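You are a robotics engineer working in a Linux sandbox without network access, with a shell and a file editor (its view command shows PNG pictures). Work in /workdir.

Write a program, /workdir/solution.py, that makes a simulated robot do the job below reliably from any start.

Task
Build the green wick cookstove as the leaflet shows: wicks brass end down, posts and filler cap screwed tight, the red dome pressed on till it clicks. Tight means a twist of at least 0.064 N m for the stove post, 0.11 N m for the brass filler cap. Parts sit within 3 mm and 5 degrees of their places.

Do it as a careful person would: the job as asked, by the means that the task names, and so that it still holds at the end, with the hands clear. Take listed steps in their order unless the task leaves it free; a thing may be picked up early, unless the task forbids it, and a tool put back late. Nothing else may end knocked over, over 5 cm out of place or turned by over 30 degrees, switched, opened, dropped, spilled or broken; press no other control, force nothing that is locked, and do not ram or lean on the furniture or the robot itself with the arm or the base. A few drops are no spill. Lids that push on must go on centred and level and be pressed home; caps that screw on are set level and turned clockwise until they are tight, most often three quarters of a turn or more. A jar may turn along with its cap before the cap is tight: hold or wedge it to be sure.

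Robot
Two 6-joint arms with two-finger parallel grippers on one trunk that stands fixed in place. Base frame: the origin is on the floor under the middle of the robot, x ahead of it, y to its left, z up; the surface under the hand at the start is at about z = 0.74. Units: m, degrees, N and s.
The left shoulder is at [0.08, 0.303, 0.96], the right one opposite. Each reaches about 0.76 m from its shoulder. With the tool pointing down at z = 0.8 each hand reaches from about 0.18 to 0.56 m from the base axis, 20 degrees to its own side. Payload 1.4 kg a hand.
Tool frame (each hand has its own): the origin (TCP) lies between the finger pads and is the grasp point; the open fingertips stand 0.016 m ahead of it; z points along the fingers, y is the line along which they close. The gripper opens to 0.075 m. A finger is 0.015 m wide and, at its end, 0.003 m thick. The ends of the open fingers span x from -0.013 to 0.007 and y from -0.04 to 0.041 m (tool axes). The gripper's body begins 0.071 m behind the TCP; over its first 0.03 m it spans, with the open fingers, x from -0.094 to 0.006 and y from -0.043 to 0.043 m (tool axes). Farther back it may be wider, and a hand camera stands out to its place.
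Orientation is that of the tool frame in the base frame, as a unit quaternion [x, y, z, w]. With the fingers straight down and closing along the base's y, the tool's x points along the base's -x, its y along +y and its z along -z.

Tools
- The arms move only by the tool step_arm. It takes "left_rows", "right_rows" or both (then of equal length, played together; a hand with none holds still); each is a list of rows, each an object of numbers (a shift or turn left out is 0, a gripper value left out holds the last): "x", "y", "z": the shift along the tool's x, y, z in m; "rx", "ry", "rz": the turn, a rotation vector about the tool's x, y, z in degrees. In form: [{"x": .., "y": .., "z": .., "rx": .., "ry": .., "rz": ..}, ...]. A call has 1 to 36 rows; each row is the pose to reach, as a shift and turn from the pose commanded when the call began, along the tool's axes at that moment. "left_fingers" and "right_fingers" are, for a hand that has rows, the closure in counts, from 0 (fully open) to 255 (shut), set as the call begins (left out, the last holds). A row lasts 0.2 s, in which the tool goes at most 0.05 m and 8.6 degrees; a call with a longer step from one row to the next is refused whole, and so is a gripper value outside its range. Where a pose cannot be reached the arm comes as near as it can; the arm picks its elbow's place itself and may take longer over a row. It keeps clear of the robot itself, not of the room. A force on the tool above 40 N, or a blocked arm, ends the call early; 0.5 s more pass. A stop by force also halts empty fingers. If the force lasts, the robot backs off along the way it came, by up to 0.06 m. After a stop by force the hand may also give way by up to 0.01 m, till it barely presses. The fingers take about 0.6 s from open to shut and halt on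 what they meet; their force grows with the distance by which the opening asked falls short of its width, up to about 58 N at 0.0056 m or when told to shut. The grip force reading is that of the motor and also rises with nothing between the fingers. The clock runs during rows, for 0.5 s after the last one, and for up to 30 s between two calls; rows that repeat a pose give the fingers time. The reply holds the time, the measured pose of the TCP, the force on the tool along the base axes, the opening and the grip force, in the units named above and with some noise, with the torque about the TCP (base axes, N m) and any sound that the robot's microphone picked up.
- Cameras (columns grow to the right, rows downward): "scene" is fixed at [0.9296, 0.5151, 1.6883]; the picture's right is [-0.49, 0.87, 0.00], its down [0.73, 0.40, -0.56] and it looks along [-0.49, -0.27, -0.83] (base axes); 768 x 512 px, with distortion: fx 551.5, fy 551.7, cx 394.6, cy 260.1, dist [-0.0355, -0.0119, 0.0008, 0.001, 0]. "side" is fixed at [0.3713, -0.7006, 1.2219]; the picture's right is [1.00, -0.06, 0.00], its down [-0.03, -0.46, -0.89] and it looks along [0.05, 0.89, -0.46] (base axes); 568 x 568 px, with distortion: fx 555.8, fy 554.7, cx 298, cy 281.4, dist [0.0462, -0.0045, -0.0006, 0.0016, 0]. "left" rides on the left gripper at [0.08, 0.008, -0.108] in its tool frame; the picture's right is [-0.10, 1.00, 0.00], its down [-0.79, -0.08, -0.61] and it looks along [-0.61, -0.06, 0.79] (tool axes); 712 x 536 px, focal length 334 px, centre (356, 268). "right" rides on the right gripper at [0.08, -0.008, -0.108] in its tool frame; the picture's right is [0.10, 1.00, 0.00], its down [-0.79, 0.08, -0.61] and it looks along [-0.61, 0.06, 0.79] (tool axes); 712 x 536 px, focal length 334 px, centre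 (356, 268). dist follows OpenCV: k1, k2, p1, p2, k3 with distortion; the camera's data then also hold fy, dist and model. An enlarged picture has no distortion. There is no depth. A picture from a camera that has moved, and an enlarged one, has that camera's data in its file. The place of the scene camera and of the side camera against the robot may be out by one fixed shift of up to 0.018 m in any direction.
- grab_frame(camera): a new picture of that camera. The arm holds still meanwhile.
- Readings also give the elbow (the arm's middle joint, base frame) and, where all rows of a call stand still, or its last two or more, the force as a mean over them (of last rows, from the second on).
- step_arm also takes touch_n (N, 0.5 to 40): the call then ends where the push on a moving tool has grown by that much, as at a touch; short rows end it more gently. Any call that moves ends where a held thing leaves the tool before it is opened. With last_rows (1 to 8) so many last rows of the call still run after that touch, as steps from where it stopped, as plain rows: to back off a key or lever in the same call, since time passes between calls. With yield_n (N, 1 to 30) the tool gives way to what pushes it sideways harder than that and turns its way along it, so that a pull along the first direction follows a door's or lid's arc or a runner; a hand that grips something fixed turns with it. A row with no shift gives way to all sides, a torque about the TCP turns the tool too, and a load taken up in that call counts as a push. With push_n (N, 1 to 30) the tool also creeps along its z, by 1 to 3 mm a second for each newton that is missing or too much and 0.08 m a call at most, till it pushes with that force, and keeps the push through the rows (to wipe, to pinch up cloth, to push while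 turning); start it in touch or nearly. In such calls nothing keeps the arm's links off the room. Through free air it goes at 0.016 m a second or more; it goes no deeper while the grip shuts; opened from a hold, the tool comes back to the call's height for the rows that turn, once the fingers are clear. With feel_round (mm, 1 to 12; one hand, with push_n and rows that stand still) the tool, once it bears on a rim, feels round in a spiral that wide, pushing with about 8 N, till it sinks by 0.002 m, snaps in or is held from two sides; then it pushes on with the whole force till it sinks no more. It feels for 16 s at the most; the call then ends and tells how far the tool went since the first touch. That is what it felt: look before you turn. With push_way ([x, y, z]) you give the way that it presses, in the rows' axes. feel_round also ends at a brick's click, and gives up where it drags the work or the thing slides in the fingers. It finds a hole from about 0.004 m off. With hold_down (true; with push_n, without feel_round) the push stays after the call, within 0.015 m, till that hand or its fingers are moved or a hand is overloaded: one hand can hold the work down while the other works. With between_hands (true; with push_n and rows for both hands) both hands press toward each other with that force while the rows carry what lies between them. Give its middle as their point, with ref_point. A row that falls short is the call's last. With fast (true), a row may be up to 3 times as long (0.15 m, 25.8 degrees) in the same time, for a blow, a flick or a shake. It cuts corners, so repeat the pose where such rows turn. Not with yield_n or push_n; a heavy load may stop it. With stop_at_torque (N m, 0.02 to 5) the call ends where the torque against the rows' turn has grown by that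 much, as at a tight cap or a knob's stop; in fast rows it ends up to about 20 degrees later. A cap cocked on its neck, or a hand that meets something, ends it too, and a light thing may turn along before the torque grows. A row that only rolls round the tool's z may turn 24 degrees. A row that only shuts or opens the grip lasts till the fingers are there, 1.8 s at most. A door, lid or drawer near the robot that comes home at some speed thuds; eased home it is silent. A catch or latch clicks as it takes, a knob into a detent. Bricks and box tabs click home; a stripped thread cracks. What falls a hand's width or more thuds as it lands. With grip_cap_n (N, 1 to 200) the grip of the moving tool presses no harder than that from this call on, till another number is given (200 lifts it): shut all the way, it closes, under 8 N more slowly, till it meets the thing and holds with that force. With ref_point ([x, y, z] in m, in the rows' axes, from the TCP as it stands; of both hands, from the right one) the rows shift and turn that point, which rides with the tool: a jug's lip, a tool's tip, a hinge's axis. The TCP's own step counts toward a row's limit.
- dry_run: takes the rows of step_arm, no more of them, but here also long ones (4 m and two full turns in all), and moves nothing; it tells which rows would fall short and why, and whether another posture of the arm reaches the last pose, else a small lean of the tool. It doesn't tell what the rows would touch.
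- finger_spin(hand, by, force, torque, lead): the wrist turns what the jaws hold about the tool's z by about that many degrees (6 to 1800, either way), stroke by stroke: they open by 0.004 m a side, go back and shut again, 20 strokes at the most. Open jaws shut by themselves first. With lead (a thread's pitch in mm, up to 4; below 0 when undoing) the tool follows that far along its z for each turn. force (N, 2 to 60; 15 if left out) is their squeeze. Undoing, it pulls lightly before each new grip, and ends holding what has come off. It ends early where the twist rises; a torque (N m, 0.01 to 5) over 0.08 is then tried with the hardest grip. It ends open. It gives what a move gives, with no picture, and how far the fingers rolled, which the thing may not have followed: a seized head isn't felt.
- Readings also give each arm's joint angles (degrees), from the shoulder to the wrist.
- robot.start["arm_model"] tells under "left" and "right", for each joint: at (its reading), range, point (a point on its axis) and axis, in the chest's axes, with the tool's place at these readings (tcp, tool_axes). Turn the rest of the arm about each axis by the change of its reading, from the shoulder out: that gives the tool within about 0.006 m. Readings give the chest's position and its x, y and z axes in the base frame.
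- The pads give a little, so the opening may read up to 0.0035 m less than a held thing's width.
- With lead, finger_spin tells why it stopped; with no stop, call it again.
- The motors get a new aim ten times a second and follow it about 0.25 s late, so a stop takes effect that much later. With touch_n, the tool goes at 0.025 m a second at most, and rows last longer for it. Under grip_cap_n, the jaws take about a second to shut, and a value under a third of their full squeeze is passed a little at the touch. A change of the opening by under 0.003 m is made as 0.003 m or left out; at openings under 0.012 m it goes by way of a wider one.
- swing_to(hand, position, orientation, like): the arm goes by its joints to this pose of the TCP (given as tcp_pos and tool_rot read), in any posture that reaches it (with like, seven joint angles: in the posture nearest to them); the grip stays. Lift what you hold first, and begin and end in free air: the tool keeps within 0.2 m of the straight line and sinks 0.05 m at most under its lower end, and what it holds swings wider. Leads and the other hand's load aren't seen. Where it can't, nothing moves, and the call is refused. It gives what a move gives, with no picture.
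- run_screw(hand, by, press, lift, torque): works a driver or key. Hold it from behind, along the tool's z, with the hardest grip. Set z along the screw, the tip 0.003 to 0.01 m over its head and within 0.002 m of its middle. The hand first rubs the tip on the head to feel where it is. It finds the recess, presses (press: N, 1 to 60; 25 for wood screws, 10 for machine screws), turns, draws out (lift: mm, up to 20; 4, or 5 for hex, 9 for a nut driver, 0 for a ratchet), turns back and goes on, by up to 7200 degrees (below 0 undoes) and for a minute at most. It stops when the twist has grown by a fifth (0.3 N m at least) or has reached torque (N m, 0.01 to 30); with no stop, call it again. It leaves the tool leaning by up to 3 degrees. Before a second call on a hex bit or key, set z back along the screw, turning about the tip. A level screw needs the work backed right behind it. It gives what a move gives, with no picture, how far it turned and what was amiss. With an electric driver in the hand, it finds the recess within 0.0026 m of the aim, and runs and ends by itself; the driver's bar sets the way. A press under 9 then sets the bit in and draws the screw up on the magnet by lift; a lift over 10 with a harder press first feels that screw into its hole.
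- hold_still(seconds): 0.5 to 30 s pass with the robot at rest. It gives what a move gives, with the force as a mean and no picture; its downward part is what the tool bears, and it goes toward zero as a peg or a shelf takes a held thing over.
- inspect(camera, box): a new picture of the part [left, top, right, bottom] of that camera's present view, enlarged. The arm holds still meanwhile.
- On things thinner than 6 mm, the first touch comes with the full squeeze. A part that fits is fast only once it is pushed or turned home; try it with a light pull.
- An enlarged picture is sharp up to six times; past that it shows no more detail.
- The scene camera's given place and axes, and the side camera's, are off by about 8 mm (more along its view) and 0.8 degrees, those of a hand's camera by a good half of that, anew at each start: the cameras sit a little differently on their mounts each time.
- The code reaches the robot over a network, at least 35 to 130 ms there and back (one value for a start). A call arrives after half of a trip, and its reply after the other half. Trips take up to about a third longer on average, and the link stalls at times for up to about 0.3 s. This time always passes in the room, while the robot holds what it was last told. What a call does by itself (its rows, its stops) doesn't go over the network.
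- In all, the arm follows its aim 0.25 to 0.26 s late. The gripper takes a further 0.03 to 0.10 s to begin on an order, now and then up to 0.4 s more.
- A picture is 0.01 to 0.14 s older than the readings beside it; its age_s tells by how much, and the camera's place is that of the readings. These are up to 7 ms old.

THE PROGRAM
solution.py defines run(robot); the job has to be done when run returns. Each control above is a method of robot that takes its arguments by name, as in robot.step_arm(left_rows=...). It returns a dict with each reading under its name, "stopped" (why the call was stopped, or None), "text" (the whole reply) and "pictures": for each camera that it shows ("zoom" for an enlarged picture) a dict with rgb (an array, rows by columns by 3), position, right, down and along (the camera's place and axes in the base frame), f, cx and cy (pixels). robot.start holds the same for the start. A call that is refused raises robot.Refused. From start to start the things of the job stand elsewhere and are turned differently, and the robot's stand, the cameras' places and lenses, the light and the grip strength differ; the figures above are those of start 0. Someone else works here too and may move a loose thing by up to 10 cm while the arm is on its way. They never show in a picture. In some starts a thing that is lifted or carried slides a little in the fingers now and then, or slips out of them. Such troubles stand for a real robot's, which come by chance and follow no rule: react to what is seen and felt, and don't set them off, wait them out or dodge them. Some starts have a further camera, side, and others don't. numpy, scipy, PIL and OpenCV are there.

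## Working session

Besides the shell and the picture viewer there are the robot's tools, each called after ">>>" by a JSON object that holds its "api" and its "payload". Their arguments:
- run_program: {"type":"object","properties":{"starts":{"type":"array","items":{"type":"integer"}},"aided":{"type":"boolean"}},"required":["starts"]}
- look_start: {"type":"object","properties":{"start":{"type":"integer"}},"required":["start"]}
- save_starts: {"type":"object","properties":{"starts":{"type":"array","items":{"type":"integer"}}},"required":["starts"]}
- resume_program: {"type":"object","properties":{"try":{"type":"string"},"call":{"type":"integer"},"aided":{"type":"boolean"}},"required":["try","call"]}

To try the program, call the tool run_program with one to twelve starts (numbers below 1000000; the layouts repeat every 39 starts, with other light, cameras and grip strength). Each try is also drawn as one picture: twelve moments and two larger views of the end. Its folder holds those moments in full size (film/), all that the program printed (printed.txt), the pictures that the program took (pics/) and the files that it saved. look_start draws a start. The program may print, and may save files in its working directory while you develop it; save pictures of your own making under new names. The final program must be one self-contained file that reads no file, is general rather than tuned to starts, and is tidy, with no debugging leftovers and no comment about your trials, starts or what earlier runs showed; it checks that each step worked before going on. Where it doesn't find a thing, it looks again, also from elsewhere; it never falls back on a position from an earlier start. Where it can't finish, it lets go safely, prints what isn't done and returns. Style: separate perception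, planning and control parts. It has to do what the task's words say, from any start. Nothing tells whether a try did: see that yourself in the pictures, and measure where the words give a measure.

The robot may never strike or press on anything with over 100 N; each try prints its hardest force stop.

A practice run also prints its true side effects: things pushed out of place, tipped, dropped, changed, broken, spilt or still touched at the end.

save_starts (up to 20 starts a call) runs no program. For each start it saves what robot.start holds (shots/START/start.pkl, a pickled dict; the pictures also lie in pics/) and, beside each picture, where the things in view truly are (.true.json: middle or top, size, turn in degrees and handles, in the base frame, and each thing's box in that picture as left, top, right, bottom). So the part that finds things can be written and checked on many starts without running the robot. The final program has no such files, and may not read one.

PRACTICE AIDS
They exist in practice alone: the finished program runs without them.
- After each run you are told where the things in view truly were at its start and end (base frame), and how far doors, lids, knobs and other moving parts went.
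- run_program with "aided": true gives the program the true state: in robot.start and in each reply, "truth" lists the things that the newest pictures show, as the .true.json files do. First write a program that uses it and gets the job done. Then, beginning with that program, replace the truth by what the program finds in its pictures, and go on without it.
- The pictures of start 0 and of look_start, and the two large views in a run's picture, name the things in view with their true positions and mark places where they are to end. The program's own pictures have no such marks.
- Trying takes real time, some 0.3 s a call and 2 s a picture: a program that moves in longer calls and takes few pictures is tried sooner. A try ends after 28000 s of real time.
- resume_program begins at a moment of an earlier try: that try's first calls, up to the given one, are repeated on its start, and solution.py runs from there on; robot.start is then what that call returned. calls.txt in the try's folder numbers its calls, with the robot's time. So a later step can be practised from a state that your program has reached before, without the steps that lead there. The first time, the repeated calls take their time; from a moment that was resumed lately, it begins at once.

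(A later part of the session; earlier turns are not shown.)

```bash
cd /workdir; python3 -c "
import numpy,scipy,cv2,PIL; print(numpy.__version__,scipy.__version__,cv2.__version__,PIL.__version__)
try:
    import matplotlib; print('mpl')
except Exception as e: print(e)
"
python3 - <<'E'
import pickle,json,glob
import numpy as np
for i in range(39):
    s=pickle.load(open(f'shots/{i}/start.pkl','rb'))
    th={}
    for f in glob.glob(f'shots/{i}/pics/*.true.json'):
        for t in json.load(open(f))['things']:
            th[(t['name'],tuple(t['centre']))]=t
    print(i,list(s['pictures']),np.round(s['pictures']['scene']['position'],2),s['left_tcp_pos'],s['right_tcp_pos'],s['chest position'])
    d={}
    for (n,c),t in th.items(): d.setdefault(n,[]).append(t)
    print('   ','; '.join(f"{n.split()[-1] if 'sleeve' not in n else n.split()[0]}x{len(v)} {np.round(np.mean([t['centre'] for t in v],0),2).tolist()} {v[0]['yaw']:.0f}" for n,v in sorted(d.items())))
E
```

```text
2.3.5 1.16.1 4.12.0 12.3.0
No module named 'matplotlib'
0 ['scene', 'right', 'left', 'side'] [0.93 0.52 1.69] [0.2989, 0.3432, 1.0334] [0.274, -0.0075, 0.9806] [0.0001, -0.0001, 0.96]
    ringx1 [0.63, -0.18, 0.75] -89; spreaderx1 [0.32, 0.19, 0.75] -15; shieldx1 [0.58, 0.43, 0.79] -147; tankx1 [0.51, 0.11, 0.79] -79; innerx1 [0.35, 0.64, 0.77] -65; outerx1 [0.5, 0.64, 0.78] 54; postx2 [0.32, -0.12, 0.83] -85; wickx8 [0.35, 0.37, 0.78] -95
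1 ['scene', 'right', 'left', 'side'] [ 0.7  -1.04  1.62] [0.2528, 0.4729, 0.9807] [0.3065, -0.1325, 0.982] [-0.0, -0.0001, 0.9601]
    ringx1 [0.6, -0.31, 0.75] -77; spreaderx1 [0.44, 0.15, 0.75] 0; shieldx1 [0.58, 0.19, 0.79] 83; tankx1 [0.48, -0.04, 0.79] -89; innerx1 [0.43, 0.46, 0.77] -147; outerx1 [0.61, 0.46, 0.78] -171; postx2 [0.36, -0.24, 0.83] -106; wickx8 [0.33, 0.23, 0.78] -82
2 ['scene', 'right', 'left', 'side'] [0.31 1.   1.89] [0.1999, 0.5173, 1.0145] [0.3009, -0.3909, 0.9802] [-0.0001, 0.0003, 0.9601]
    ringx1 [0.67, -0.26, 0.75] 63; spreaderx1 [0.48, 0.5, 0.75] -3; shieldx1 [0.7, 0.3, 0.79] -79; tankx1 [0.6, 0.07, 0.79] -92; innerx1 [0.64, 0.57, 0.77] 28; outerx1 [0.61, 0.44, 0.78] -173; postx2 [0.41, -0.12, 0.83] -90; wickx8 [0.44, 0.32, 0.78] -80
3 ['scene', 'right', 'left', 'side'] [ 0.78 -0.47  1.59] [0.1943, 0.5241, 1.0121] [0.2726, -0.0158, 0.981] [0.0002, 0.0, 0.96]
    ringx1 [0.58, -0.17, 0.75] -115; spreaderx1 [0.38, 0.24, 0.75] -96; shieldx1 [0.58, 0.38, 0.79] -87; tankx1 [0.55, 0.16, 0.79] -91; innerx1 [0.44, 0.5, 0.77] 75; outerx1 [0.64, 0.57, 0.78] -32; postx2 [0.39, -0.15, 0.83] -97; wickx8 [0.43, 0.37, 0.78] -102
4 ['scene', 'right', 'left', 'side'] [0.91 0.51 1.65] [0.2388, 0.4865, 1.028] [0.3151, -0.1141, 0.9812] [-0.0001, -0.0001, 0.9598]
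    ringx1 [0.64, -0.26, 0.75] 174; spreaderx1 [0.37, 0.07, 0.75] 83; shieldx1 [0.58, 0.25, 0.79] -79; tankx1 [0.54, 0.05, 0.79] -90; innerx1 [0.42, 0.46, 0.77] 171; outerx1 [0.53, 0.53, 0.78] 160; postx2 [0.41, -0.25, 0.83] -88; wickx8 [0.41, 0.3, 0.78] -73
5 ['scene', 'right', 'left', 'side'] [0.09 0.79 1.42] [0.3209, 0.2276, 0.981] [0.2721, -0.0373, 0.981] [0.0001, 0.0001, 0.9601]
    ringx1 [0.57, -0.27, 0.75] -85; spreaderx1 [0.33, 0.11, 0.75] -88; shieldx1 [0.54, 0.26, 0.79] -109; tankx1 [0.5, 0.04, 0.79] -88; innerx1 [0.37, 0.51, 0.77] 151; outerx1 [0.54, 0.42, 0.78] 48; postx2 [0.31, -0.19, 0.83] -94; wickx8 [0.34, 0.3, 0.78] -102
6 ['scene', 'right', 'left', 'side'] [0.53 1.01 1.42] [0.2986, 0.3361, 0.9816] [0.2733, -0.0056, 0.9818] [0.0, 0.0, 0.96]
    ringx1 [0.58, -0.18, 0.75] -44; spreaderx1 [0.36, 0.24, 0.75] 62; shieldx1 [0.61, 0.39, 0.79] 25; tankx1 [0.58, 0.15, 0.79] 95; innerx1 [0.4, 0.61, 0.77] 67; outerx1 [0.54, 0.61, 0.78] 104; postx2 [0.36, -0.02, 0.83] -88; wickx8 [0.4, 0.39, 0.78] -111
7 ['scene', 'right', 'left', 'side'] [ 0.09 -0.34  1.75] [0.2193, 0.5047, 0.9803] [0.2933, -0.4135, 0.9999] [0.0, -0.0, 0.9599]
    ringx1 [0.7, -0.19, 0.75] -25; spreaderx1 [0.44, 0.15, 0.75] -55; shieldx1 [0.63, 0.31, 0.79] -94; tankx1 [0.61, 0.11, 0.79] -92; innerx1 [0.4, 0.53, 0.77] -165; outerx1 [0.53, 0.51, 0.78] -22; postx2 [0.44, -0.15, 0.83] -84; wickx8 [0.47, 0.33, 0.78] -100
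8 ['scene', 'right', 'left', 'side'] [0.38 0.96 1.44] [0.2098, 0.5122, 1.0237] [0.2967, -0.4016, 0.9775] [0.0001, -0.0001, 0.9599]
    ringx1 [0.66, -0.13, 0.75] 90; spreaderx1 [0.46, 0.16, 0.75] 9; shieldx1 [0.75, 0.38, 0.79] 15; tankx1 [0.64, 0.15, 0.79] -92; innerx1 [0.61, 0.41, 0.77] 178; outerx1 [0.68, 0.57, 0.78] -61; postx2 [0.47, -0.1, 0.83] -92; wickx8 [0.5, 0.37, 0.78] -78
9 ['scene', 'right', 'left', 'side'] [0.35 0.66 1.64] [0.2595, 0.462, 0.9793] [0.3021, -0.1424, 0.9808] [-0.0001, 0.0002, 0.96]
    ringx1 [0.66, -0.29, 0.75] -172; spreaderx1 [0.41, 0.01, 0.75] -140; shieldx1 [0.62, 0.27, 0.79] 66; tankx1 [0.6, 0.0, 0.79] -82; innerx1 [0.44, 0.39, 0.77] -140; outerx1 [0.59, 0.49, 0.78] -128; postx2 [0.45, -0.31, 0.83] -88; wickx8 [0.47, 0.24, 0.78] -88
10 ['scene', 'right', 'left', 'side'] [-0.06  0.82  1.41] [0.2854, 0.3219, 0.9815] [0.2732, -0.0031, 0.9822] [-0.0002, -0.0001, 0.96]
    ringx1 [0.66, -0.15, 0.75] 74; spreaderx1 [0.35, 0.24, 0.75] -84; shieldx1 [0.54, 0.41, 0.79] 141; tankx1 [0.53, 0.16, 0.79] -180; innerx1 [0.38, 0.62, 0.77] 28; outerx1 [0.54, 0.6, 0.78] -44; postx2 [0.32, -0.16, 0.83] -81; wickx8 [0.37, 0.38, 0.78] -66
11 ['scene', 'right', 'left', 'side'] [0.08 0.74 1.43] [0.3361, 0.2089, 0.9808] [0.2641, -0.0737, 1.0126] [0.0001, 0.0, 0.96]
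    ringx1 [0.56, -0.28, 0.75] -59; spreaderx1 [0.33, 0.05, 0.75] 58; shieldx1 [0.6, 0.27, 0.79] -175; tankx1 [0.52, 0.04, 0.79] -82; innerx1 [0.36, 0.44, 0.77] 13; outerx1 [0.55, 0.43, 0.78] -106; postx2 [0.32, -0.24, 0.83] -87; wickx8 [0.39, 0.29, 0.78] -108
12 ['scene', 'right', 'left', 'side'] [0.28 0.74 1.59] [0.2283, 0.4991, 0.9804] [0.2642, -0.0735, 0.9804] [-0.0001, 0.0, 0.96]
    ringx1 [0.67, -0.22, 0.75] 65; spreaderx1 [0.38, 0.01, 0.75] 76; shieldx1 [0.68, 0.32, 0.79] -124; tankx1 [0.56, 0.08, 0.79] -97; innerx1 [0.44, 0.46, 0.77] -100; outerx1 [0.62, 0.49, 0.78] 45; postx2 [0.4, -0.12, 0.83] -112; wickx8 [0.46, 0.31, 0.78] -115
13 ['scene', 'right', 'left', 'side'] [ 0.26 -0.43  1.72] [0.2119, 0.5141, 1.0116] [0.2963, -0.4036, 0.979] [-0.0001, 0.0001, 0.96]
    ringx1 [0.69, -0.21, 0.75] 27; spreaderx1 [0.41, 0.13, 0.75] -144; shieldx1 [0.7, 0.37, 0.79] -27; tankx1 [0.6, 0.15, 0.79] -91; innerx1 [0.49, 0.56, 0.77] -21; outerx1 [0.67, 0.57, 0.78] 85; postx2 [0.42, -0.16, 0.83] -88; wickx8 [0.51, 0.38, 0.78] -82
14 ['scene', 'right', 'left', 'side'] [0.24 1.22 1.74] [0.1872, 0.5292, 0.9827] [0.3073, -0.379, 0.9811] [-0.0001, 0.0002, 0.9599]
    ringx1 [0.68, -0.13, 0.75] -119; spreaderx1 [0.47, 0.28, 0.75] -102; shieldx1 [0.7, 0.43, 0.79] -103; tankx1 [0.65, 0.2, 0.79] 93; innerx1 [0.47, 0.59, 0.77] 100; outerx1 [0.66, 0.64, 0.78] 48; postx2 [0.46, -0.07, 0.83] -92; wickx8 [0.52, 0.43, 0.78] -101
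15 ['scene', 'right', 'left', 'side'] [-0.29  0.86  1.8 ] [0.3204, 0.3757, 0.9817] [0.2715, -0.0182, 0.9824] [-0.0001, 0.0002, 0.9599]
    ringx1 [0.59, -0.2, 0.75] -42; spreaderx1 [0.32, 0.26, 0.75] -92; shieldx1 [0.57, 0.36, 0.79] 179; tankx1 [0.53, 0.12, 0.79] -170; innerx1 [0.39, 0.62, 0.77] 74; outerx1 [0.56, 0.6, 0.78] -31; postx2 [0.32, -0.12, 0.83] -80; wickx8 [0.33, 0.38, 0.78] -90
16 ['scene', 'right', 'left', 'side'] [ 0.3  -0.57  1.65] [0.2266, 0.5011, 0.9801] [0.2867, -0.4189, 0.9785] [0.0001, -0.0, 0.9599]
    ringx1 [0.7, -0.19, 0.75] 112; spreaderx1 [0.5, 0.14, 0.75] -177; shieldx1 [0.68, 0.37, 0.79] 46; tankx1 [0.66, 0.09, 0.79] -89; innerx1 [0.5, 0.54, 0.77] -122; outerx1 [0.65, 0.56, 0.78] 23; postx2 [0.48, -0.19, 0.83] -82; wickx8 [0.52, 0.36, 0.78] -88
17 ['scene', 'right', 'left', 'side'] [-0.45  1.    2.17] [0.3035, 0.2524, 0.9805] [0.2726, -0.0267, 1.0027] [-0.0001, -0.0, 0.96]
    ringx1 [0.55, -0.27, 0.75] -86; spreaderx1 [0.3, 0.18, 0.75] 177; shieldx1 [0.52, 0.36, 0.79] 4; tankx1 [0.52, 0.08, 0.79] -87; innerx1 [0.45, 0.48, 0.77] -47; outerx1 [0.61, 0.53, 0.78] -132; postx2 [0.32, -0.13, 0.83] -81; wickx8 [0.36, 0.34, 0.78] -95
18 ['scene', 'right', 'left', 'side'] [-0.01  0.83  1.44] [0.3109, 0.2429, 1.0175] [0.2941, -0.404, 0.9803] [0.0, -0.0001, 0.9599]
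    ringx1 [0.58, -0.2, 0.75] -95; spreaderx1 [0.37, 0.17, 0.75] -93; shieldx1 [0.55, 0.3, 0.79] -86; tankx1 [0.57, 0.09, 0.79] 84; innerx1 [0.4, 0.53, 0.77] 175; outerx1 [0.59, 0.5, 0.78] 24; postx2 [0.39, -0.11, 0.83] -86; wickx8 [0.39, 0.32, 0.78] -103
19 ['scene', 'right', 'left', 'side'] [0.83 0.59 1.64] [0.3289, 0.2194, 0.9816] [0.3185, -0.1029, 0.9821] [0.0001, 0.0, 0.9599]
    ringx1 [0.66, -0.23, 0.75] -91; spreaderx1 [0.38, 0.09, 0.75] -104; shieldx1 [0.65, 0.25, 0.79] -89; tankx1 [0.56, 0.01, 0.79] -95; innerx1 [0.45, 0.55, 0.77] 104; outerx1 [0.49, 0.43, 0.78] 79; postx2 [0.37, -0.21, 0.83] -86; wickx8 [0.42, 0.27, 0.78] -73
20 ['scene', 'right', 'left', 'side'] [0.36 0.66 1.67] [0.2408, 0.4891, 0.981] [0.2558, -0.098, 1.025] [-0.0001, 0.0001, 0.96]
    ringx1 [0.63, -0.3, 0.75] -150; spreaderx1 [0.35, 0.14, 0.75] -88; shieldx1 [0.59, 0.24, 0.79] 17; tankx1 [0.55, 0.01, 0.79] -10; innerx1 [0.34, 0.52, 0.77] -159; outerx1 [0.47, 0.5, 0.78] -143; postx2 [0.32, -0.2, 0.83] -87; wickx8 [0.41, 0.27, 0.78] -87
21 ['scene', 'right', 'left', 'side'] [ 0.05 -0.3   1.68] [0.2229, 0.4988, 1.0143] [0.2885, -0.4161, 0.9782] [-0.0001, 0.0001, 0.9601]
    ringx1 [0.77, -0.15, 0.75] 7; spreaderx1 [0.47, 0.11, 0.75] -87; shieldx1 [0.73, 0.3, 0.79] -5; tankx1 [0.64, 0.1, 0.79] -90; innerx1 [0.49, 0.52, 0.77] 60; outerx1 [0.71, 0.46, 0.78] 164; postx2 [0.46, -0.12, 0.83] -94; wickx8 [0.54, 0.34, 0.78] -85
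22 ['scene', 'right', 'left', 'side'] [ 0.36 -0.5   1.75] [0.2249, 0.4995, 0.9798] [0.2881, -0.4187, 0.9791] [-0.0001, -0.0, 0.9602]
    ringx1 [0.7, -0.16, 0.75] 7; spreaderx1 [0.44, 0.13, 0.75] -153; shieldx1 [0.6, 0.32, 0.79] -79; tankx1 [0.63, 0.11, 0.79] -84; innerx1 [0.53, 0.54, 0.77] -158; outerx1 [0.78, 0.51, 0.78] -145; postx2 [0.46, -0.22, 0.83] -96; wickx8 [0.45, 0.33, 0.78] -70
23 ['scene', 'right', 'left', 'side'] [0.96 0.57 1.55] [0.2428, 0.4813, 1.0014] [0.3105, -0.1262, 0.9819] [-0.0002, 0.0001, 0.9599]
    ringx1 [0.61, -0.29, 0.75] -119; spreaderx1 [0.36, 0.07, 0.75] -101; shieldx1 [0.59, 0.22, 0.79] -90; tankx1 [0.56, 0.01, 0.79] -178; innerx1 [0.41, 0.48, 0.77] -48; outerx1 [0.72, 0.42, 0.78] 87; postx2 [0.38, -0.21, 0.83] -91; wickx8 [0.42, 0.29, 0.78] -56
24 ['scene', 'right', 'left', 'side'] [0.34 0.67 1.62] [0.2376, 0.4822, 1.0254] [0.277, -0.4344, 0.9775] [0.0001, -0.0, 0.9599]
    ringx1 [0.58, -0.25, 0.75] -82; spreaderx1 [0.38, 0.13, 0.75] -62; shieldx1 [0.67, 0.28, 0.79] -104; tankx1 [0.56, 0.03, 0.79] -86; innerx1 [0.39, 0.46, 0.77] -31; outerx1 [0.54, 0.46, 0.78] 32; postx2 [0.39, -0.24, 0.83] -87; wickx8 [0.41, 0.28, 0.78] -106
25 ['scene', 'right', 'left', 'side'] [0.41 0.84 1.51] [0.2248, 0.5017, 0.9803] [0.289, -0.4177, 0.9792] [0.0001, -0.0002, 0.9599]
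    ringx1 [0.68, -0.21, 0.75] 121; spreaderx1 [0.41, 0.11, 0.75] 161; shieldx1 [0.57, 0.31, 0.79] -179; tankx1 [0.58, 0.1, 0.79] -90; innerx1 [0.52, 0.53, 0.77] 178; outerx1 [0.68, 0.46, 0.78] 53; postx2 [0.42, -0.17, 0.83] -78; wickx8 [0.45, 0.32, 0.78] -87
26 ['scene', 'right', 'left', 'side'] [0.47 0.94 1.54] [0.178, 0.534, 0.9806] [0.3093, -0.3675, 0.9812] [-0.0001, 0.0001, 0.96]
    ringx1 [0.65, -0.1, 0.75] 6; spreaderx1 [0.35, 0.21, 0.75] -100; shieldx1 [0.65, 0.42, 0.79] -16; tankx1 [0.54, 0.2, 0.79] -88; innerx1 [0.39, 0.58, 0.77] 174; outerx1 [0.59, 0.63, 0.78] 71; postx2 [0.4, -0.09, 0.83] -109; wickx8 [0.47, 0.42, 0.78] -114
27 ['scene', 'right', 'left', 'side'] [ 0.66 -0.37  1.69] [0.2746, 0.3739, 0.9803] [0.2735, 0.0168, 0.9811] [0.0, -0.0002, 0.9601]
    ringx1 [0.68, -0.11, 0.75] 148; spreaderx1 [0.37, 0.28, 0.75] 4; shieldx1 [0.67, 0.41, 0.79] -92; tankx1 [0.54, 0.2, 0.79] -90; innerx1 [0.47, 0.57, 0.77] 71; outerx1 [0.59, 0.54, 0.78] -6; postx2 [0.41, -0.03, 0.83] -99; wickx8 [0.47, 0.41, 0.78] -85
28 ['scene', 'right', 'left', 'side'] [0.04 0.81 1.48] [0.3356, 0.3242, 0.9808] [0.2728, -0.0214, 0.9809] [-0.0, -0.0001, 0.9602]
    ringx1 [0.62, -0.17, 0.75] -48; spreaderx1 [0.32, 0.19, 0.75] -88; shieldx1 [0.52, 0.38, 0.79] -5; tankx1 [0.48, 0.15, 0.79] -90; innerx1 [0.32, 0.61, 0.77] -176; outerx1 [0.59, 0.53, 0.78] -125; postx2 [0.34, -0.13, 0.83] -84; wickx8 [0.36, 0.38, 0.78] -61
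29 ['scene', 'right', 'left', 'side'] [0.07 1.17 1.63] [0.312, 0.3258, 0.9807] [0.2728, 0.0035, 0.9813] [0.0, 0.0, 0.9601]
    ringx1 [0.62, -0.16, 0.75] -133; spreaderx1 [0.36, 0.25, 0.75] -173; shieldx1 [0.62, 0.38, 0.79] 174; tankx1 [0.55, 0.16, 0.79] -87; innerx1 [0.39, 0.54, 0.77] 71; outerx1 [0.56, 0.57, 0.78] 122; postx2 [0.36, -0.13, 0.83] -91; wickx8 [0.42, 0.38, 0.78] -88
30 ['scene', 'right', 'left', 'side'] [0.02 1.13 1.63] [0.3271, 0.2237, 1.0098] [0.2626, -0.0767, 0.9804] [-0.0, 0.0001, 0.96]
    ringx1 [0.6, -0.22, 0.75] 65; spreaderx1 [0.29, 0.07, 0.75] 50; shieldx1 [0.48, 0.31, 0.79] -2; tankx1 [0.48, 0.06, 0.79] -89; innerx1 [0.41, 0.52, 0.77] 124; outerx1 [0.56, 0.49, 0.78] -32; postx2 [0.33, -0.15, 0.83] -98; wickx8 [0.33, 0.3, 0.78] -96
31 ['scene', 'right', 'left', 'side'] [0.33 0.81 1.64] [0.2101, 0.5113, 1.0192] [0.2963, -0.4025, 0.9784] [-0.0, -0.0001, 0.96]
    ringx1 [0.74, -0.2, 0.75] 108; spreaderx1 [0.47, 0.19, 0.75] -14; shieldx1 [0.68, 0.39, 0.79] 147; tankx1 [0.68, 0.15, 0.79] -11; innerx1 [0.64, 0.52, 0.77] -4; outerx1 [0.74, 0.59, 0.78] 82; postx2 [0.51, -0.16, 0.83] -95; wickx8 [0.52, 0.39, 0.78] -101
32 ['scene', 'right', 'left', 'side'] [0.29 0.86 1.57] [0.1898, 0.5255, 0.9819] [0.2708, -0.0325, 0.981] [-0.0, -0.0, 0.9599]
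    ringx1 [0.61, -0.2, 0.75] -82; spreaderx1 [0.31, 0.23, 0.75] -56; shieldx1 [0.57, 0.34, 0.79] 19; tankx1 [0.51, 0.11, 0.79] -77; innerx1 [0.33, 0.6, 0.77] -165; outerx1 [0.62, 0.57, 0.78] 82; postx2 [0.32, -0.15, 0.83] -95; wickx8 [0.38, 0.39, 0.78] -98
33 ['scene', 'right', 'left', 'side'] [0.62 0.83 1.48] [0.2317, 0.4912, 1.0105] [0.2645, -0.0708, 0.9806] [0.0, 0.0, 0.9602]
    ringx1 [0.68, -0.21, 0.75] 177; spreaderx1 [0.3, 0.12, 0.75] -84; shieldx1 [0.59, 0.26, 0.79] 77; tankx1 [0.48, 0.05, 0.79] -91; innerx1 [0.36, 0.48, 0.77] -83; outerx1 [0.58, 0.4, 0.78] -88; postx2 [0.34, -0.24, 0.83] -71; wickx8 [0.37, 0.29, 0.78] -80
34 ['scene', 'right', 'left', 'side'] [0.19 0.88 1.55] [0.1718, 0.5349, 1.0278] [0.3132, -0.3614, 0.979] [-0.0001, 0.0001, 0.96]
    ringx1 [0.75, -0.06, 0.75] 83; spreaderx1 [0.41, 0.27, 0.75] -155; shieldx1 [0.62, 0.45, 0.79] -93; tankx1 [0.59, 0.21, 0.79] -91; innerx1 [0.45, 0.67, 0.77] -5; outerx1 [0.76, 0.5, 0.78] 57; postx2 [0.41, -0.06, 0.83] -93; wickx8 [0.46, 0.45, 0.78] -110
35 ['scene', 'right', 'left', 'side'] [0.46 0.68 1.62] [0.2494, 0.4789, 0.9803] [0.3154, -0.1099, 0.9811] [0.0, 0.0, 0.9599]
    ringx1 [0.68, -0.3, 0.75] -101; spreaderx1 [0.42, 0.09, 0.75] -72; shieldx1 [0.65, 0.22, 0.79] 98; tankx1 [0.6, 0.01, 0.79] -85; innerx1 [0.5, 0.4, 0.77] -69; outerx1 [0.66, 0.43, 0.78] 84; postx2 [0.42, -0.22, 0.83] -83; wickx8 [0.45, 0.25, 0.78] -101
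36 ['scene', 'right', 'left', 'side'] [0.6  0.81 1.37] [0.2967, 0.1522, 1.0249] [0.317, -0.1069, 0.9809] [-0.0001, -0.0002, 0.96]
    ringx1 [0.53, -0.24, 0.75] -91; spreaderx1 [0.3, -0.05, 0.75] 76; shieldx1 [0.58, 0.22, 0.79] -93; tankx1 [0.48, 0.0, 0.79] -90; innerx1 [0.34, 0.36, 0.77] -170; outerx1 [0.56, 0.36, 0.78] 99; postx2 [0.33, -0.26, 0.83] -92; wickx8 [0.37, 0.23, 0.78] -66
37 ['scene', 'right', 'left', 'side'] [ 0.84 -0.51  1.5 ] [0.1852, 0.5294, 0.9807] [0.2725, 0.0217, 0.9812] [0.0, -0.0001, 0.96]
    ringx1 [0.54, -0.2, 0.75] -53; spreaderx1 [0.31, 0.25, 0.75] -7; shieldx1 [0.62, 0.35, 0.79] -92; tankx1 [0.51, 0.11, 0.79] -76; innerx1 [0.33, 0.52, 0.77] 24; outerx1 [0.54, 0.58, 0.78] -19; postx2 [0.32, -0.08, 0.83] -94; wickx8 [0.4, 0.39, 0.78] -87
38 ['scene', 'right', 'left', 'side'] [0.36 0.79 1.62] [0.2149, 0.5097, 0.9804] [0.2934, -0.4063, 0.979] [-0.0001, 0.0001, 0.9601]
    ringx1 [0.66, -0.18, 0.75] 6; spreaderx1 [0.37, 0.11, 0.75] -16; shieldx1 [0.57, 0.33, 0.79] -17; tankx1 [0.57, 0.1, 0.79] -99; innerx1 [0.41, 0.51, 0.77] -20; outerx1 [0.74, 0.5, 0.78] 105; postx2 [0.45, -0.11, 0.83] -93; wickx8 [0.42, 0.35, 0.78] -89
```

```bash
cd /workdir; mkdir -p v; python3 - <<'E'
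from PIL import Image
import pickle
for k in range(0,39,12):
    W=Image.new('RGB',(512*4,341*3))
    for j,i in enumerate(range(k,min(k+12,39))):
        s=pickle.load(open(f'shots/{i}/start.pkl','rb'))
        W.paste(Image.fromarray(s['pictures']['scene']['rgb']).resize((512,341)),(j%4*512,j//4*341))
    W.save(f'v/scenes{k}.png')
E
```

```text
(no output)
```

View /workdir/v/scenes0.png

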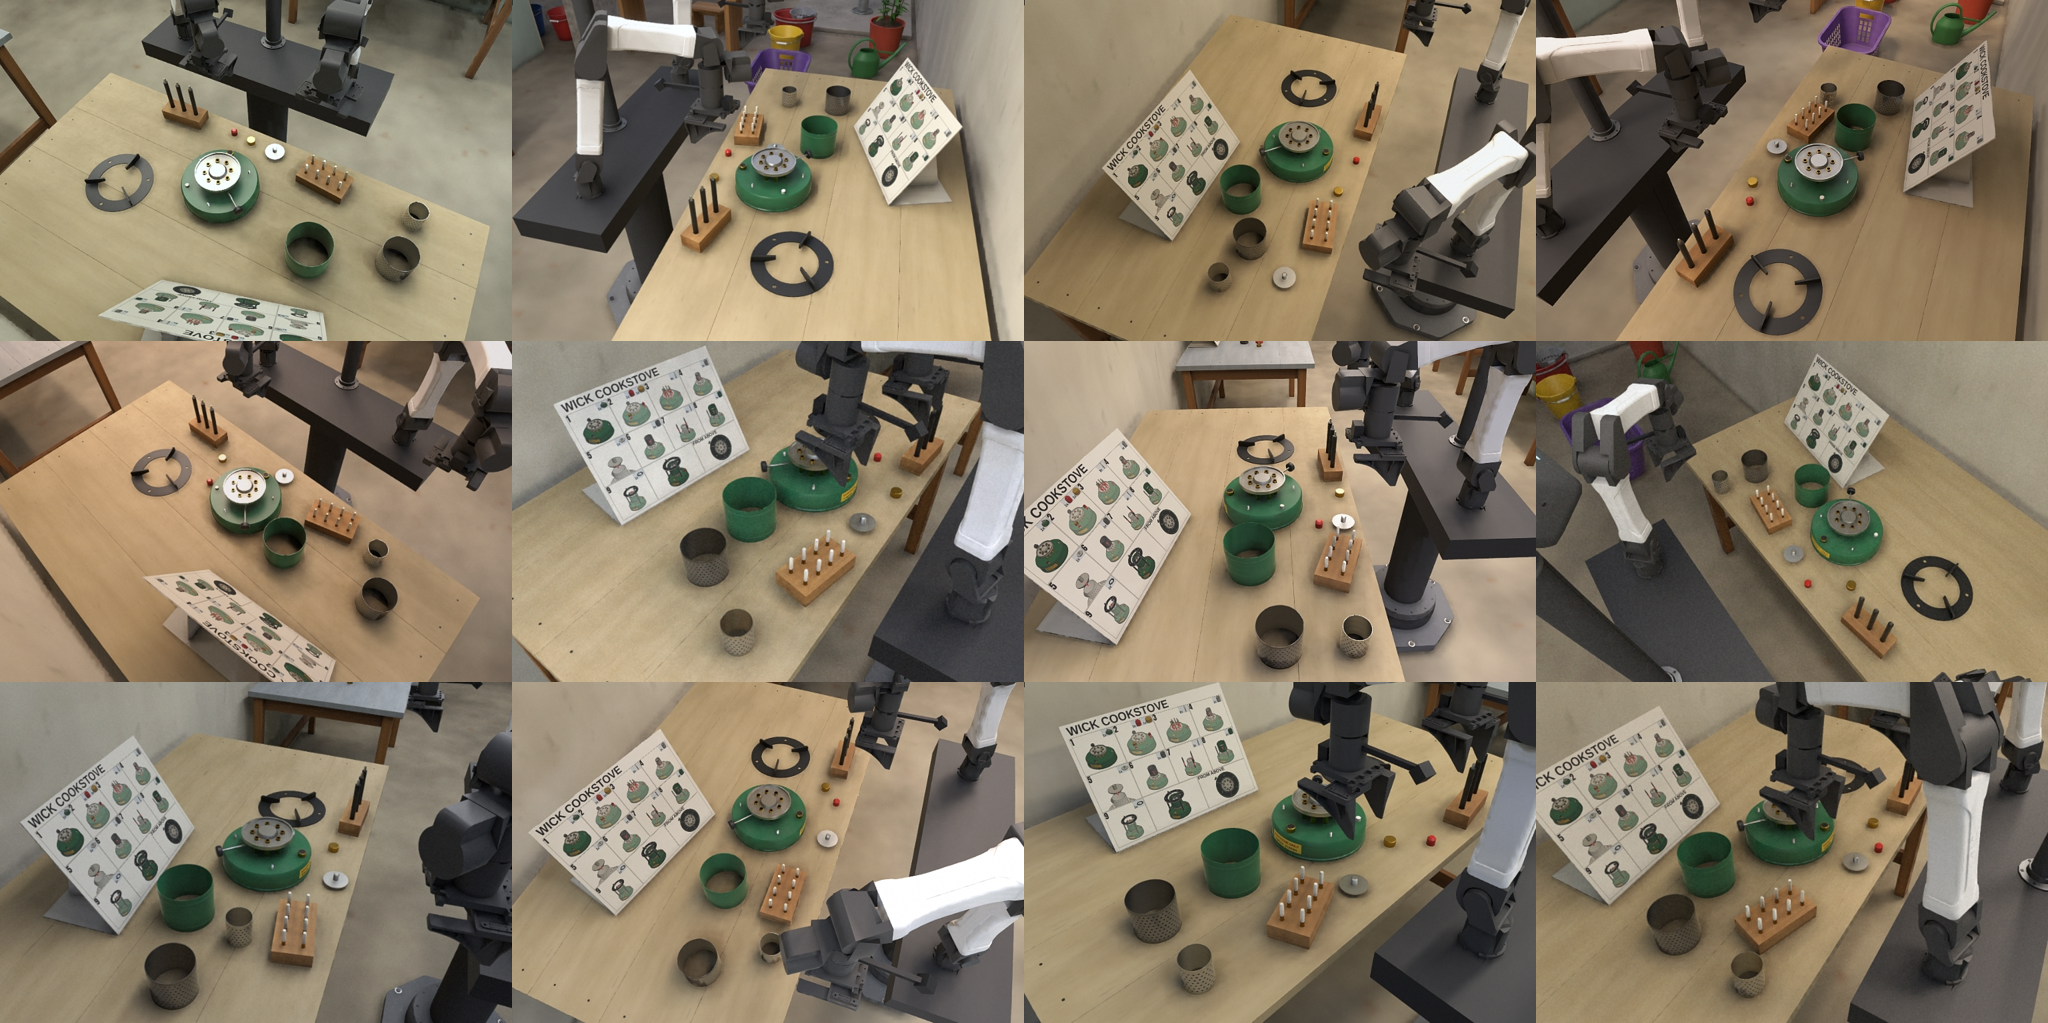

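View /workdir/v/scenes12.png

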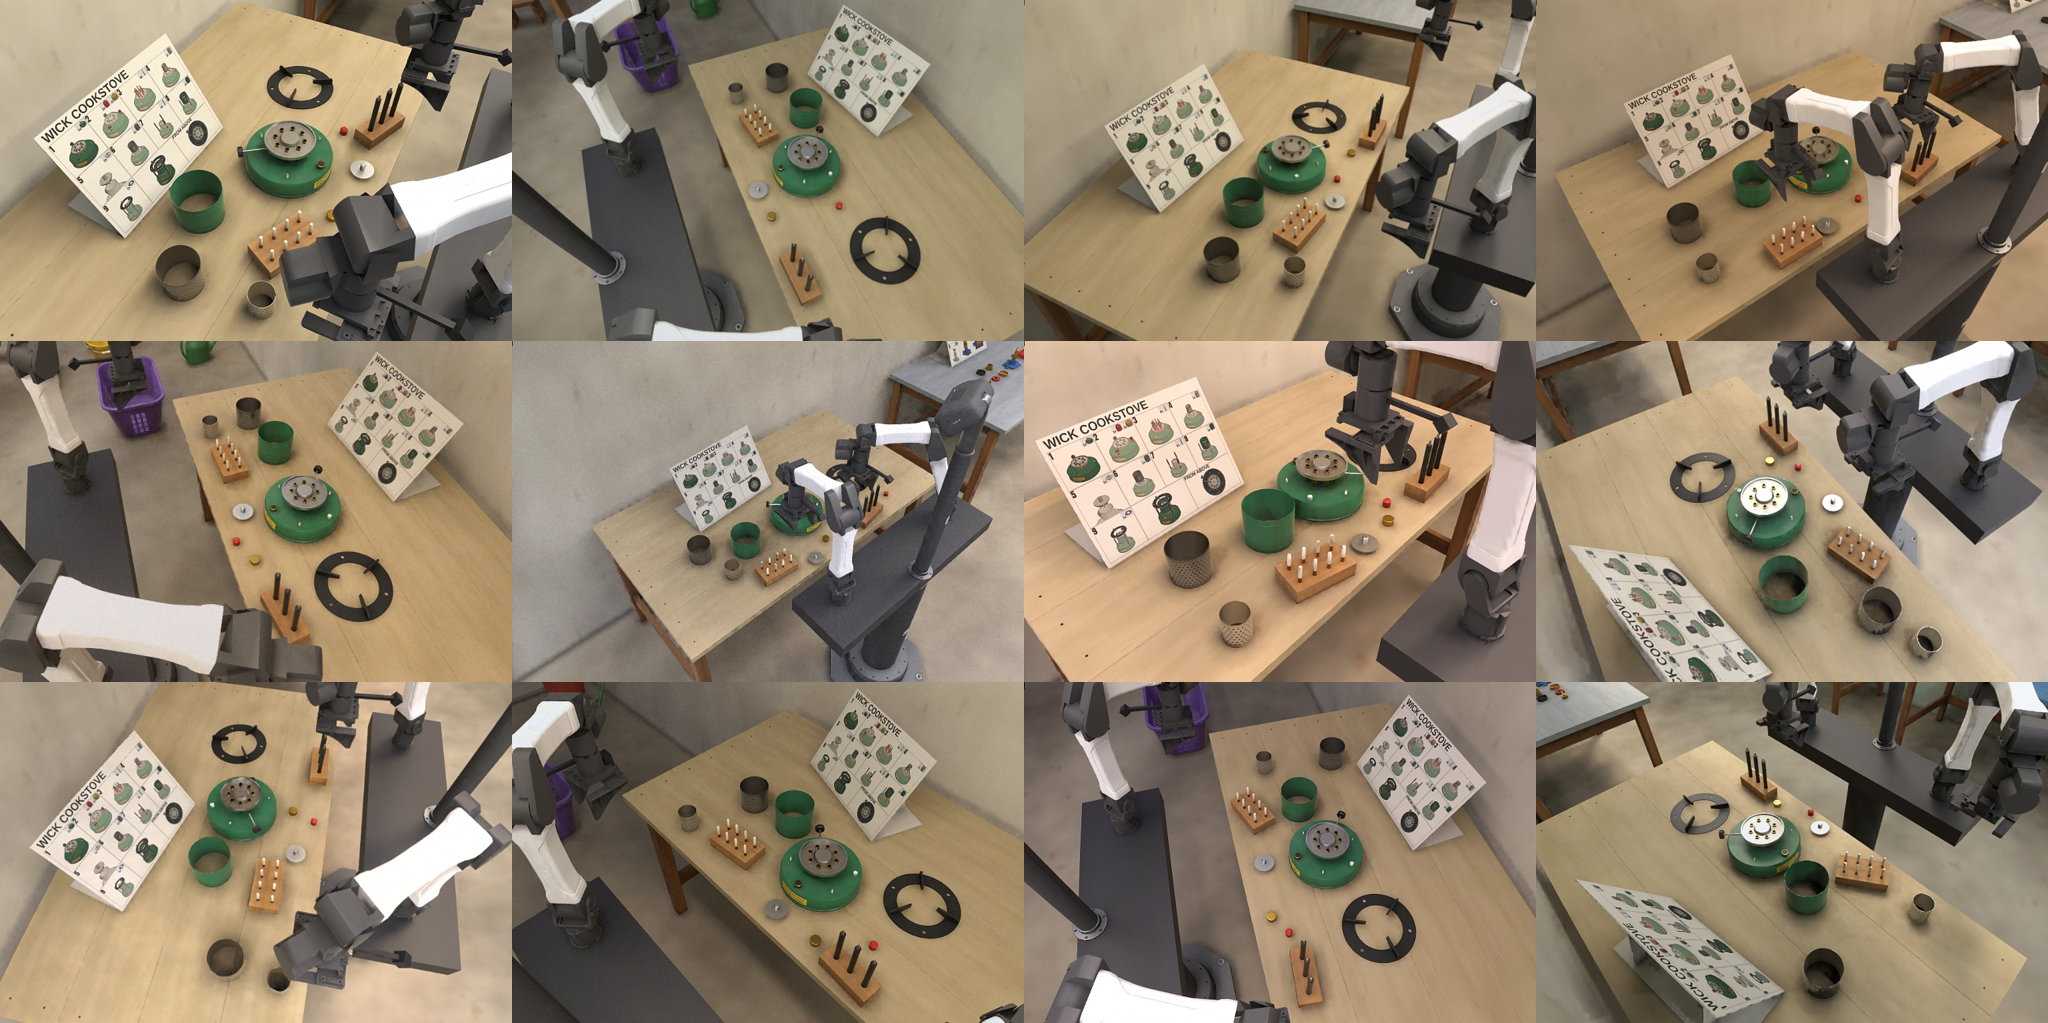

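```bash
cd /workdir; cat > solution.py <<'E'
from PIL import Image
def run(robot):
    def z(cam,box,name):
        r=robot.inspect(camera=cam,box=box)
        p=r['pictures']['zoom']
        print(name,p['rgb'].shape,{k:v for k,v in p.items() if k!='rgb'})
        Image.fromarray(p['rgb']).save(name+'.png')
    z('scene',[0,40,340,350],'leaf')
    z('scene',[10,70,170,230],'leaf1')
    z('scene',[140,50,300,210],'leaf2')
    z('scene',[40,180,200,340],'leaf3')
    z('scene',[170,130,330,290],'leaf4')
    z('scene',[360,140,530,290],'tank')
    z('scene',[360,290,520,410],'wicks')
    z('scene',[520,120,660,300],'posts')
    print(robot.start.get('truth'))
    print([a for a in dir(robot) if not a.startswith('_')])
E
```

```text
(no output)
```

>>> {"api": "run_program", "payload": {"starts": [18], "aided": true}}

```text
start 18: the program ran to its end; ended at 2 s after 8 calls; force stops 0; side effects: none; picture: runs/003_start18/film.png
truly, at the start (base frame, m): green stove tank middle [0.572, 0.093, 0.792], turned 84.0 degrees; stove wick middle [0.383, 0.378, 0.783], turned -103.0 degrees; stove wick middle [0.375, 0.343, 0.783], turned -103.0 degrees; stove wick middle [0.366, 0.308, 0.783], turned -103.0 degrees; stove wick middle [0.358, 0.273, 0.783], turned -103.0 degrees; stove wick middle [0.422, 0.368, 0.783], turned -103.0 degrees; stove wick middle [0.413, 0.333, 0.783], turned -103.0 degrees; stove wick middle [0.405, 0.298, 0.783], turned -103.0 degrees; stove wick middle [0.397, 0.263, 0.783], turned -103.0 degrees; inner burner sleeve middle [0.398, 0.534, 0.772], turned 175.0 degrees; outer burner sleeve middle [0.589, 0.496, 0.78], turned 24.0 degrees; green heat shield middle [0.554, 0.298, 0.787], turned -86.0 degrees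; flame spreader middle [0.372, 0.17, 0.754], turned -93.0 degrees; black pot ring middle [0.58, -0.2, 0.752], turned -95.0 degrees; stove post middle [0.386, -0.091, 0.826], turned -86.0 degrees; stove post middle [0.389, -0.136, 0.826], turned -86.0 degrees
truly, at the end (base frame, m): green stove tank middle [0.572, 0.093, 0.792], turned 84.0 degrees; stove wick middle [0.383, 0.378, 0.783], turned -103.0 degrees; stove wick middle [0.375, 0.343, 0.783], turned -103.0 degrees; stove wick middle [0.366, 0.308, 0.783], turned -103.0 degrees; stove wick middle [0.358, 0.273, 0.783], turned -103.0 degrees; stove wick middle [0.422, 0.368, 0.783], turned -103.0 degrees; stove wick middle [0.413, 0.333, 0.783], turned -103.0 degrees; stove wick middle [0.405, 0.298, 0.783], turned -103.0 degrees; stove wick middle [0.397, 0.263, 0.783], turned -103.0 degrees; inner burner sleeve middle [0.398, 0.534, 0.772], turned 175.0 degrees; outer burner sleeve middle [0.589, 0.496, 0.78], turned 24.0 degrees; green heat shield middle [0.554, 0.298, 0.787], turned -86.0 degrees; flame spreader middle [0.372, 0.17, 0.754], turned -93.0 degrees; black pot ring middle [0.58, -0.2, 0.752], turned -95.0 degrees; stove post middle [0.386, -0.091, 0.826], turned -86.0 degrees; stove post middle [0.389, -0.136, 0.826], turned -86.0 degrees
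 -0.6893,  0.    ]), 'down': array([-0.4296,  0.4515, -0.782 ]), 'along': array([ 0.539 , -0.5666, -0.6232]), 'f': 1901.6, 'cx': -170.8, 'cy': 398.9, 'age_s': 0.097}
[{'name': 'green stove tank', 'centre': [0.572, 0.093, 0.792], 'size': [0.228, 0.228, 0.104], 'yaw': 84.0, 'tilt': 0, 'foot_top_z': [0.74, 0.844]}, {'name': 'stove wick', 'centre': [0.383, 0.378, 0.783], 'size': [0.008, 0.008, 0.07], 'yaw': -103.0, 'tilt': 0, 'foot_top_z': [0.748, 0.818]}, {'name': 'stove wick', 'centre': [0.375, 0.343, 0.783], 'size': [0.008, 0.008, 0.07], 'yaw': -103.0, 'tilt': 0, 'foot_top_z': [0.748, 0.818]}, {'name': 'stove wick', 'centre': [0.366, 0.308, 0.783], 'size': [0.008, 0.008, 0.07], 'yaw': -103.0, 'tilt': 0, 'foot_top_z': [0.748, 0.818]}, {'name': 'stove wick', 'centre': [0.358, 0.273, 0.783], 'size': [0.008, 0.008, 0.07], 'yaw': -103.0, 'tilt': 0, 'foot_top_z': [0.748, 0.818]}, {'name': 'stove wick', 'centre': [0.422, 0.368, 0.783], 'size': [0.008, 0.008, 0.07], 'yaw': -103.0, 'tilt': 0, 'foot_top_z': [0.748, 0.818]}, {'name': 'stove wick', 'centre': [0.413, 0.333, 0.783], 'size': [0.008, 0.008, 0.07], 'yaw': -103.0, 'tilt': 0, 'foot_top_z': [0.748, 0.818]}, {'name': 'stove wick', 'centre': [0.405, 0.298, 0.783], 'size': [0.008, 0.008, 0.07], 'yaw': -103.0, 'tilt': 0, 'foot_top_z': [0.748, 0.818]}, {'name': 'stove wick', 'centre': [0.397, 0.263, 0.783], 'size': [0.008, 0.008, 0.07], 'yaw': -103.0, 'tilt': 0, 'foot_top_z': [0.748, 0.818]}, {'name': 'inner burner sleeve', 'centre': [0.398, 0.534, 0.772], 'size': [0.058, 0.058, 0.065], 'yaw': 175.0, 'tilt': 0, 'foot_top_z': [0.74, 0.805]}, {'name': 'outer burner sleeve', 'centre': [0.589, 0.496, 0.78], 'size': [0.093, 0.093, 0.08], 'yaw': 24.0, 'tilt': 0, 'foot_top_z': [0.74, 0.82]}, {'name': 'green heat shield', 'centre': [0.554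, 0.298, 0.787], 'size': [0.12, 0.12, 0.095], 'yaw': -86.0, 'tilt': 0, 'foot_top_z': [0.74, 0.835]}, {'name': 'flame spreader', 'centre': [0.372, 0.17, 0.754], 'size': [0.062, 0.062, 0.028], 'yaw': -93.0, 'tilt': 0, 'foot_top_z': [0.74, 0.768]}, {'name': 'black pot ring', 'centre': [0.58, -0.2, 0.752], 'size': [0.21, 0.208, 0.025], 'yaw': -95.0, 'tilt': 0, 'foot_top_z': [0.74, 0.765]}, {'name': 'stove post', 'centre': [0.386, -0.091, 0.826], 'size': [0.014, 0.014, 0.156], 'yaw': -86.0, 'tilt': 0, 'foot_top_z': [0.748, 0.904]}, {'name': 'stove post', 'centre': [0.389, -0.136, 0.826], 'size': [0.014, 0.014, 0.156], 'yaw': -86.0, 'tilt': 0, 'foot_top_z': [0.748, 0.904]}]
['Refused', 'start']
```

```bash
cd /workdir; ls -R runs/003_start18; cat runs/003_start18/calls.txt; head -c 1500 runs/003_start18/printed.txt
```

```text
runs/003_start18:
calls.txt
film
film.png
leaf.png
leaf1.png
leaf2.png
leaf3.png
leaf4.png
pics
posts.png
printed.txt
solution.py
tank.png
wicks.png

runs/003_start18/film:
00_0s.png
01_0s.png
02_0s.png
03_0s.png
04_0s.png
05_0s.png
06_2s.png
07_2s.png
08_2s.png
09_2s.png
10_2s.png
11_2s.png

runs/003_start18/pics:
000_left.json
000_left.png
000_right.json
000_right.png
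000_scene.json
000_scene.png
000_side.json
000_side.png
001_zoom.json
001_zoom.png
002_zoom.json
002_zoom.png
003_zoom.json
003_zoom.png
004_zoom.json
004_zoom.png
005_zoom.json
005_zoom.png
006_zoom.json
006_zoom.png
007_zoom.json
007_zoom.png
008_zoom.json
008_zoom.png
1 0.1 s inspect
2 0.4 s inspect
3 0.8 s inspect
4 1.1 s inspect
5 1.4 s inspect
6 1.7 s inspect
7 2.1 s inspect
8 2.4 s inspect
leaf (512, 768, 3) {'position': array([-0.0147,  0.8275,  1.4391]), 'right': array([-0.7245, -0.6893,  0.    ]), 'down': array([-0.4296,  0.4515, -0.782 ]), 'along': array([ 0.539 , -0.5666, -0.6232]), 'f': 1090.1, 'cx': 654.5, 'cy': 364.3, 'age_s': 0.068}
leaf1 (512, 768, 3) {'position': array([-0.0147,  0.8275,  1.4391]), 'right': array([-0.7245, -0.6893,  0.    ]), 'down': array([-0.4296,  0.4515, -0.782 ]), 'along': array([ 0.539 , -0.5666, -0.6232]), 'f': 2106.2, 'cx': 1264.8, 'cy': 606.8, 'age_s': 0.054}
leaf2 (512, 768, 3) {'position': array([-0.0147,  0.8275,  1.4391]), 'right': array([-0.7245, -0.6893,  0.    ]), 'down': array([-0.4296,  0.4515, -0.782 ]), 'along': array([ 0.539 , -0.5666, -0.6232]), 'f': 2123.6, 'cx': 939.6, 'cy': 670.2, 'age_s': 0.107}
leaf3 (512, 768, 3) {'position': array([-0.0147,  0.8275,  1.4391]), 'right': array([-0.7245, -0.6893,  0.    ]), 'down': array([-0.4296,  0.4515, -0.782 ]), 'along': array([ 0.539 , -0.5666, -0.6232]), 'f': 2127.0, 'cx': 1260.6, 'cy': 256.7, 'age_s': 0.093}
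leaf4 (512, 768, 3) {'position': array([-0.0147,  0.8275,  1.4391]), 'right': array([-0.7245, -0.6893,  0.    ]), 'down': array([-0.4296,  0.4515, -0.782 ]), 'along': array([ 0.539 , -0.5666, -0.6232]), 'f': 2140.3, 'cx': 846.4, 'cy': 416.5, 'age_s': 0.089}
tank (512, 768, 3) {'position': array([-0.0147,  0.8275,  1.4391]), 'right': array([-0.7245, -0.6893,  0.    ]), 'down': array([-0.4296,  0.4515, -0.782 ]), 'along': array([ 0.539 , -0.5666, -0.6232]), 'f': 22
```

View /workdir/runs/003_start18/leaf.png

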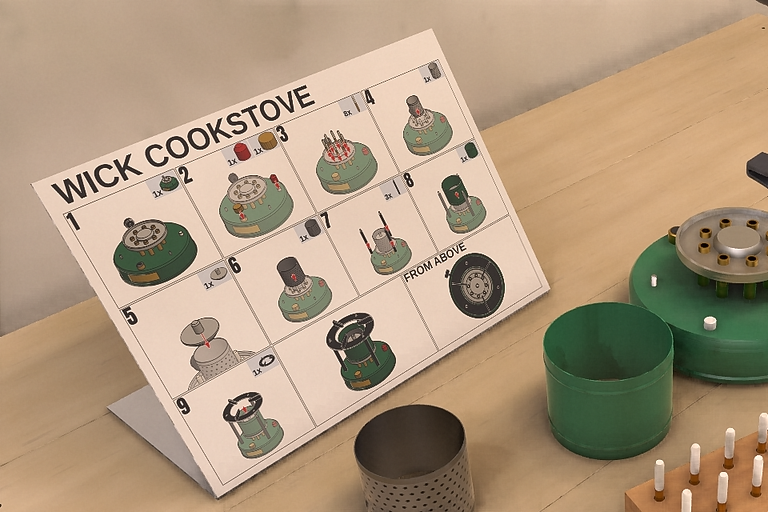

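```bash
cd /workdir; python3 - <<'E'
from PIL import Image
W=Image.new('RGB',(1536,1024))
for j,n in enumerate(['leaf1','leaf2','leaf3','leaf4']):
    W.paste(Image.open(f'runs/003_start18/{n}.png'),(j%2*768,j//2*512))
W.save('v/leaf.png')
W=Image.new('RGB',(1536,1024))
for j,n in enumerate(['tank','wicks','posts']):
    W.paste(Image.open(f'runs/003_start18/{n}.png'),(j%2*768,j//2*512))
W.save('v/parts.png')
E
```

```text
(no output)
```

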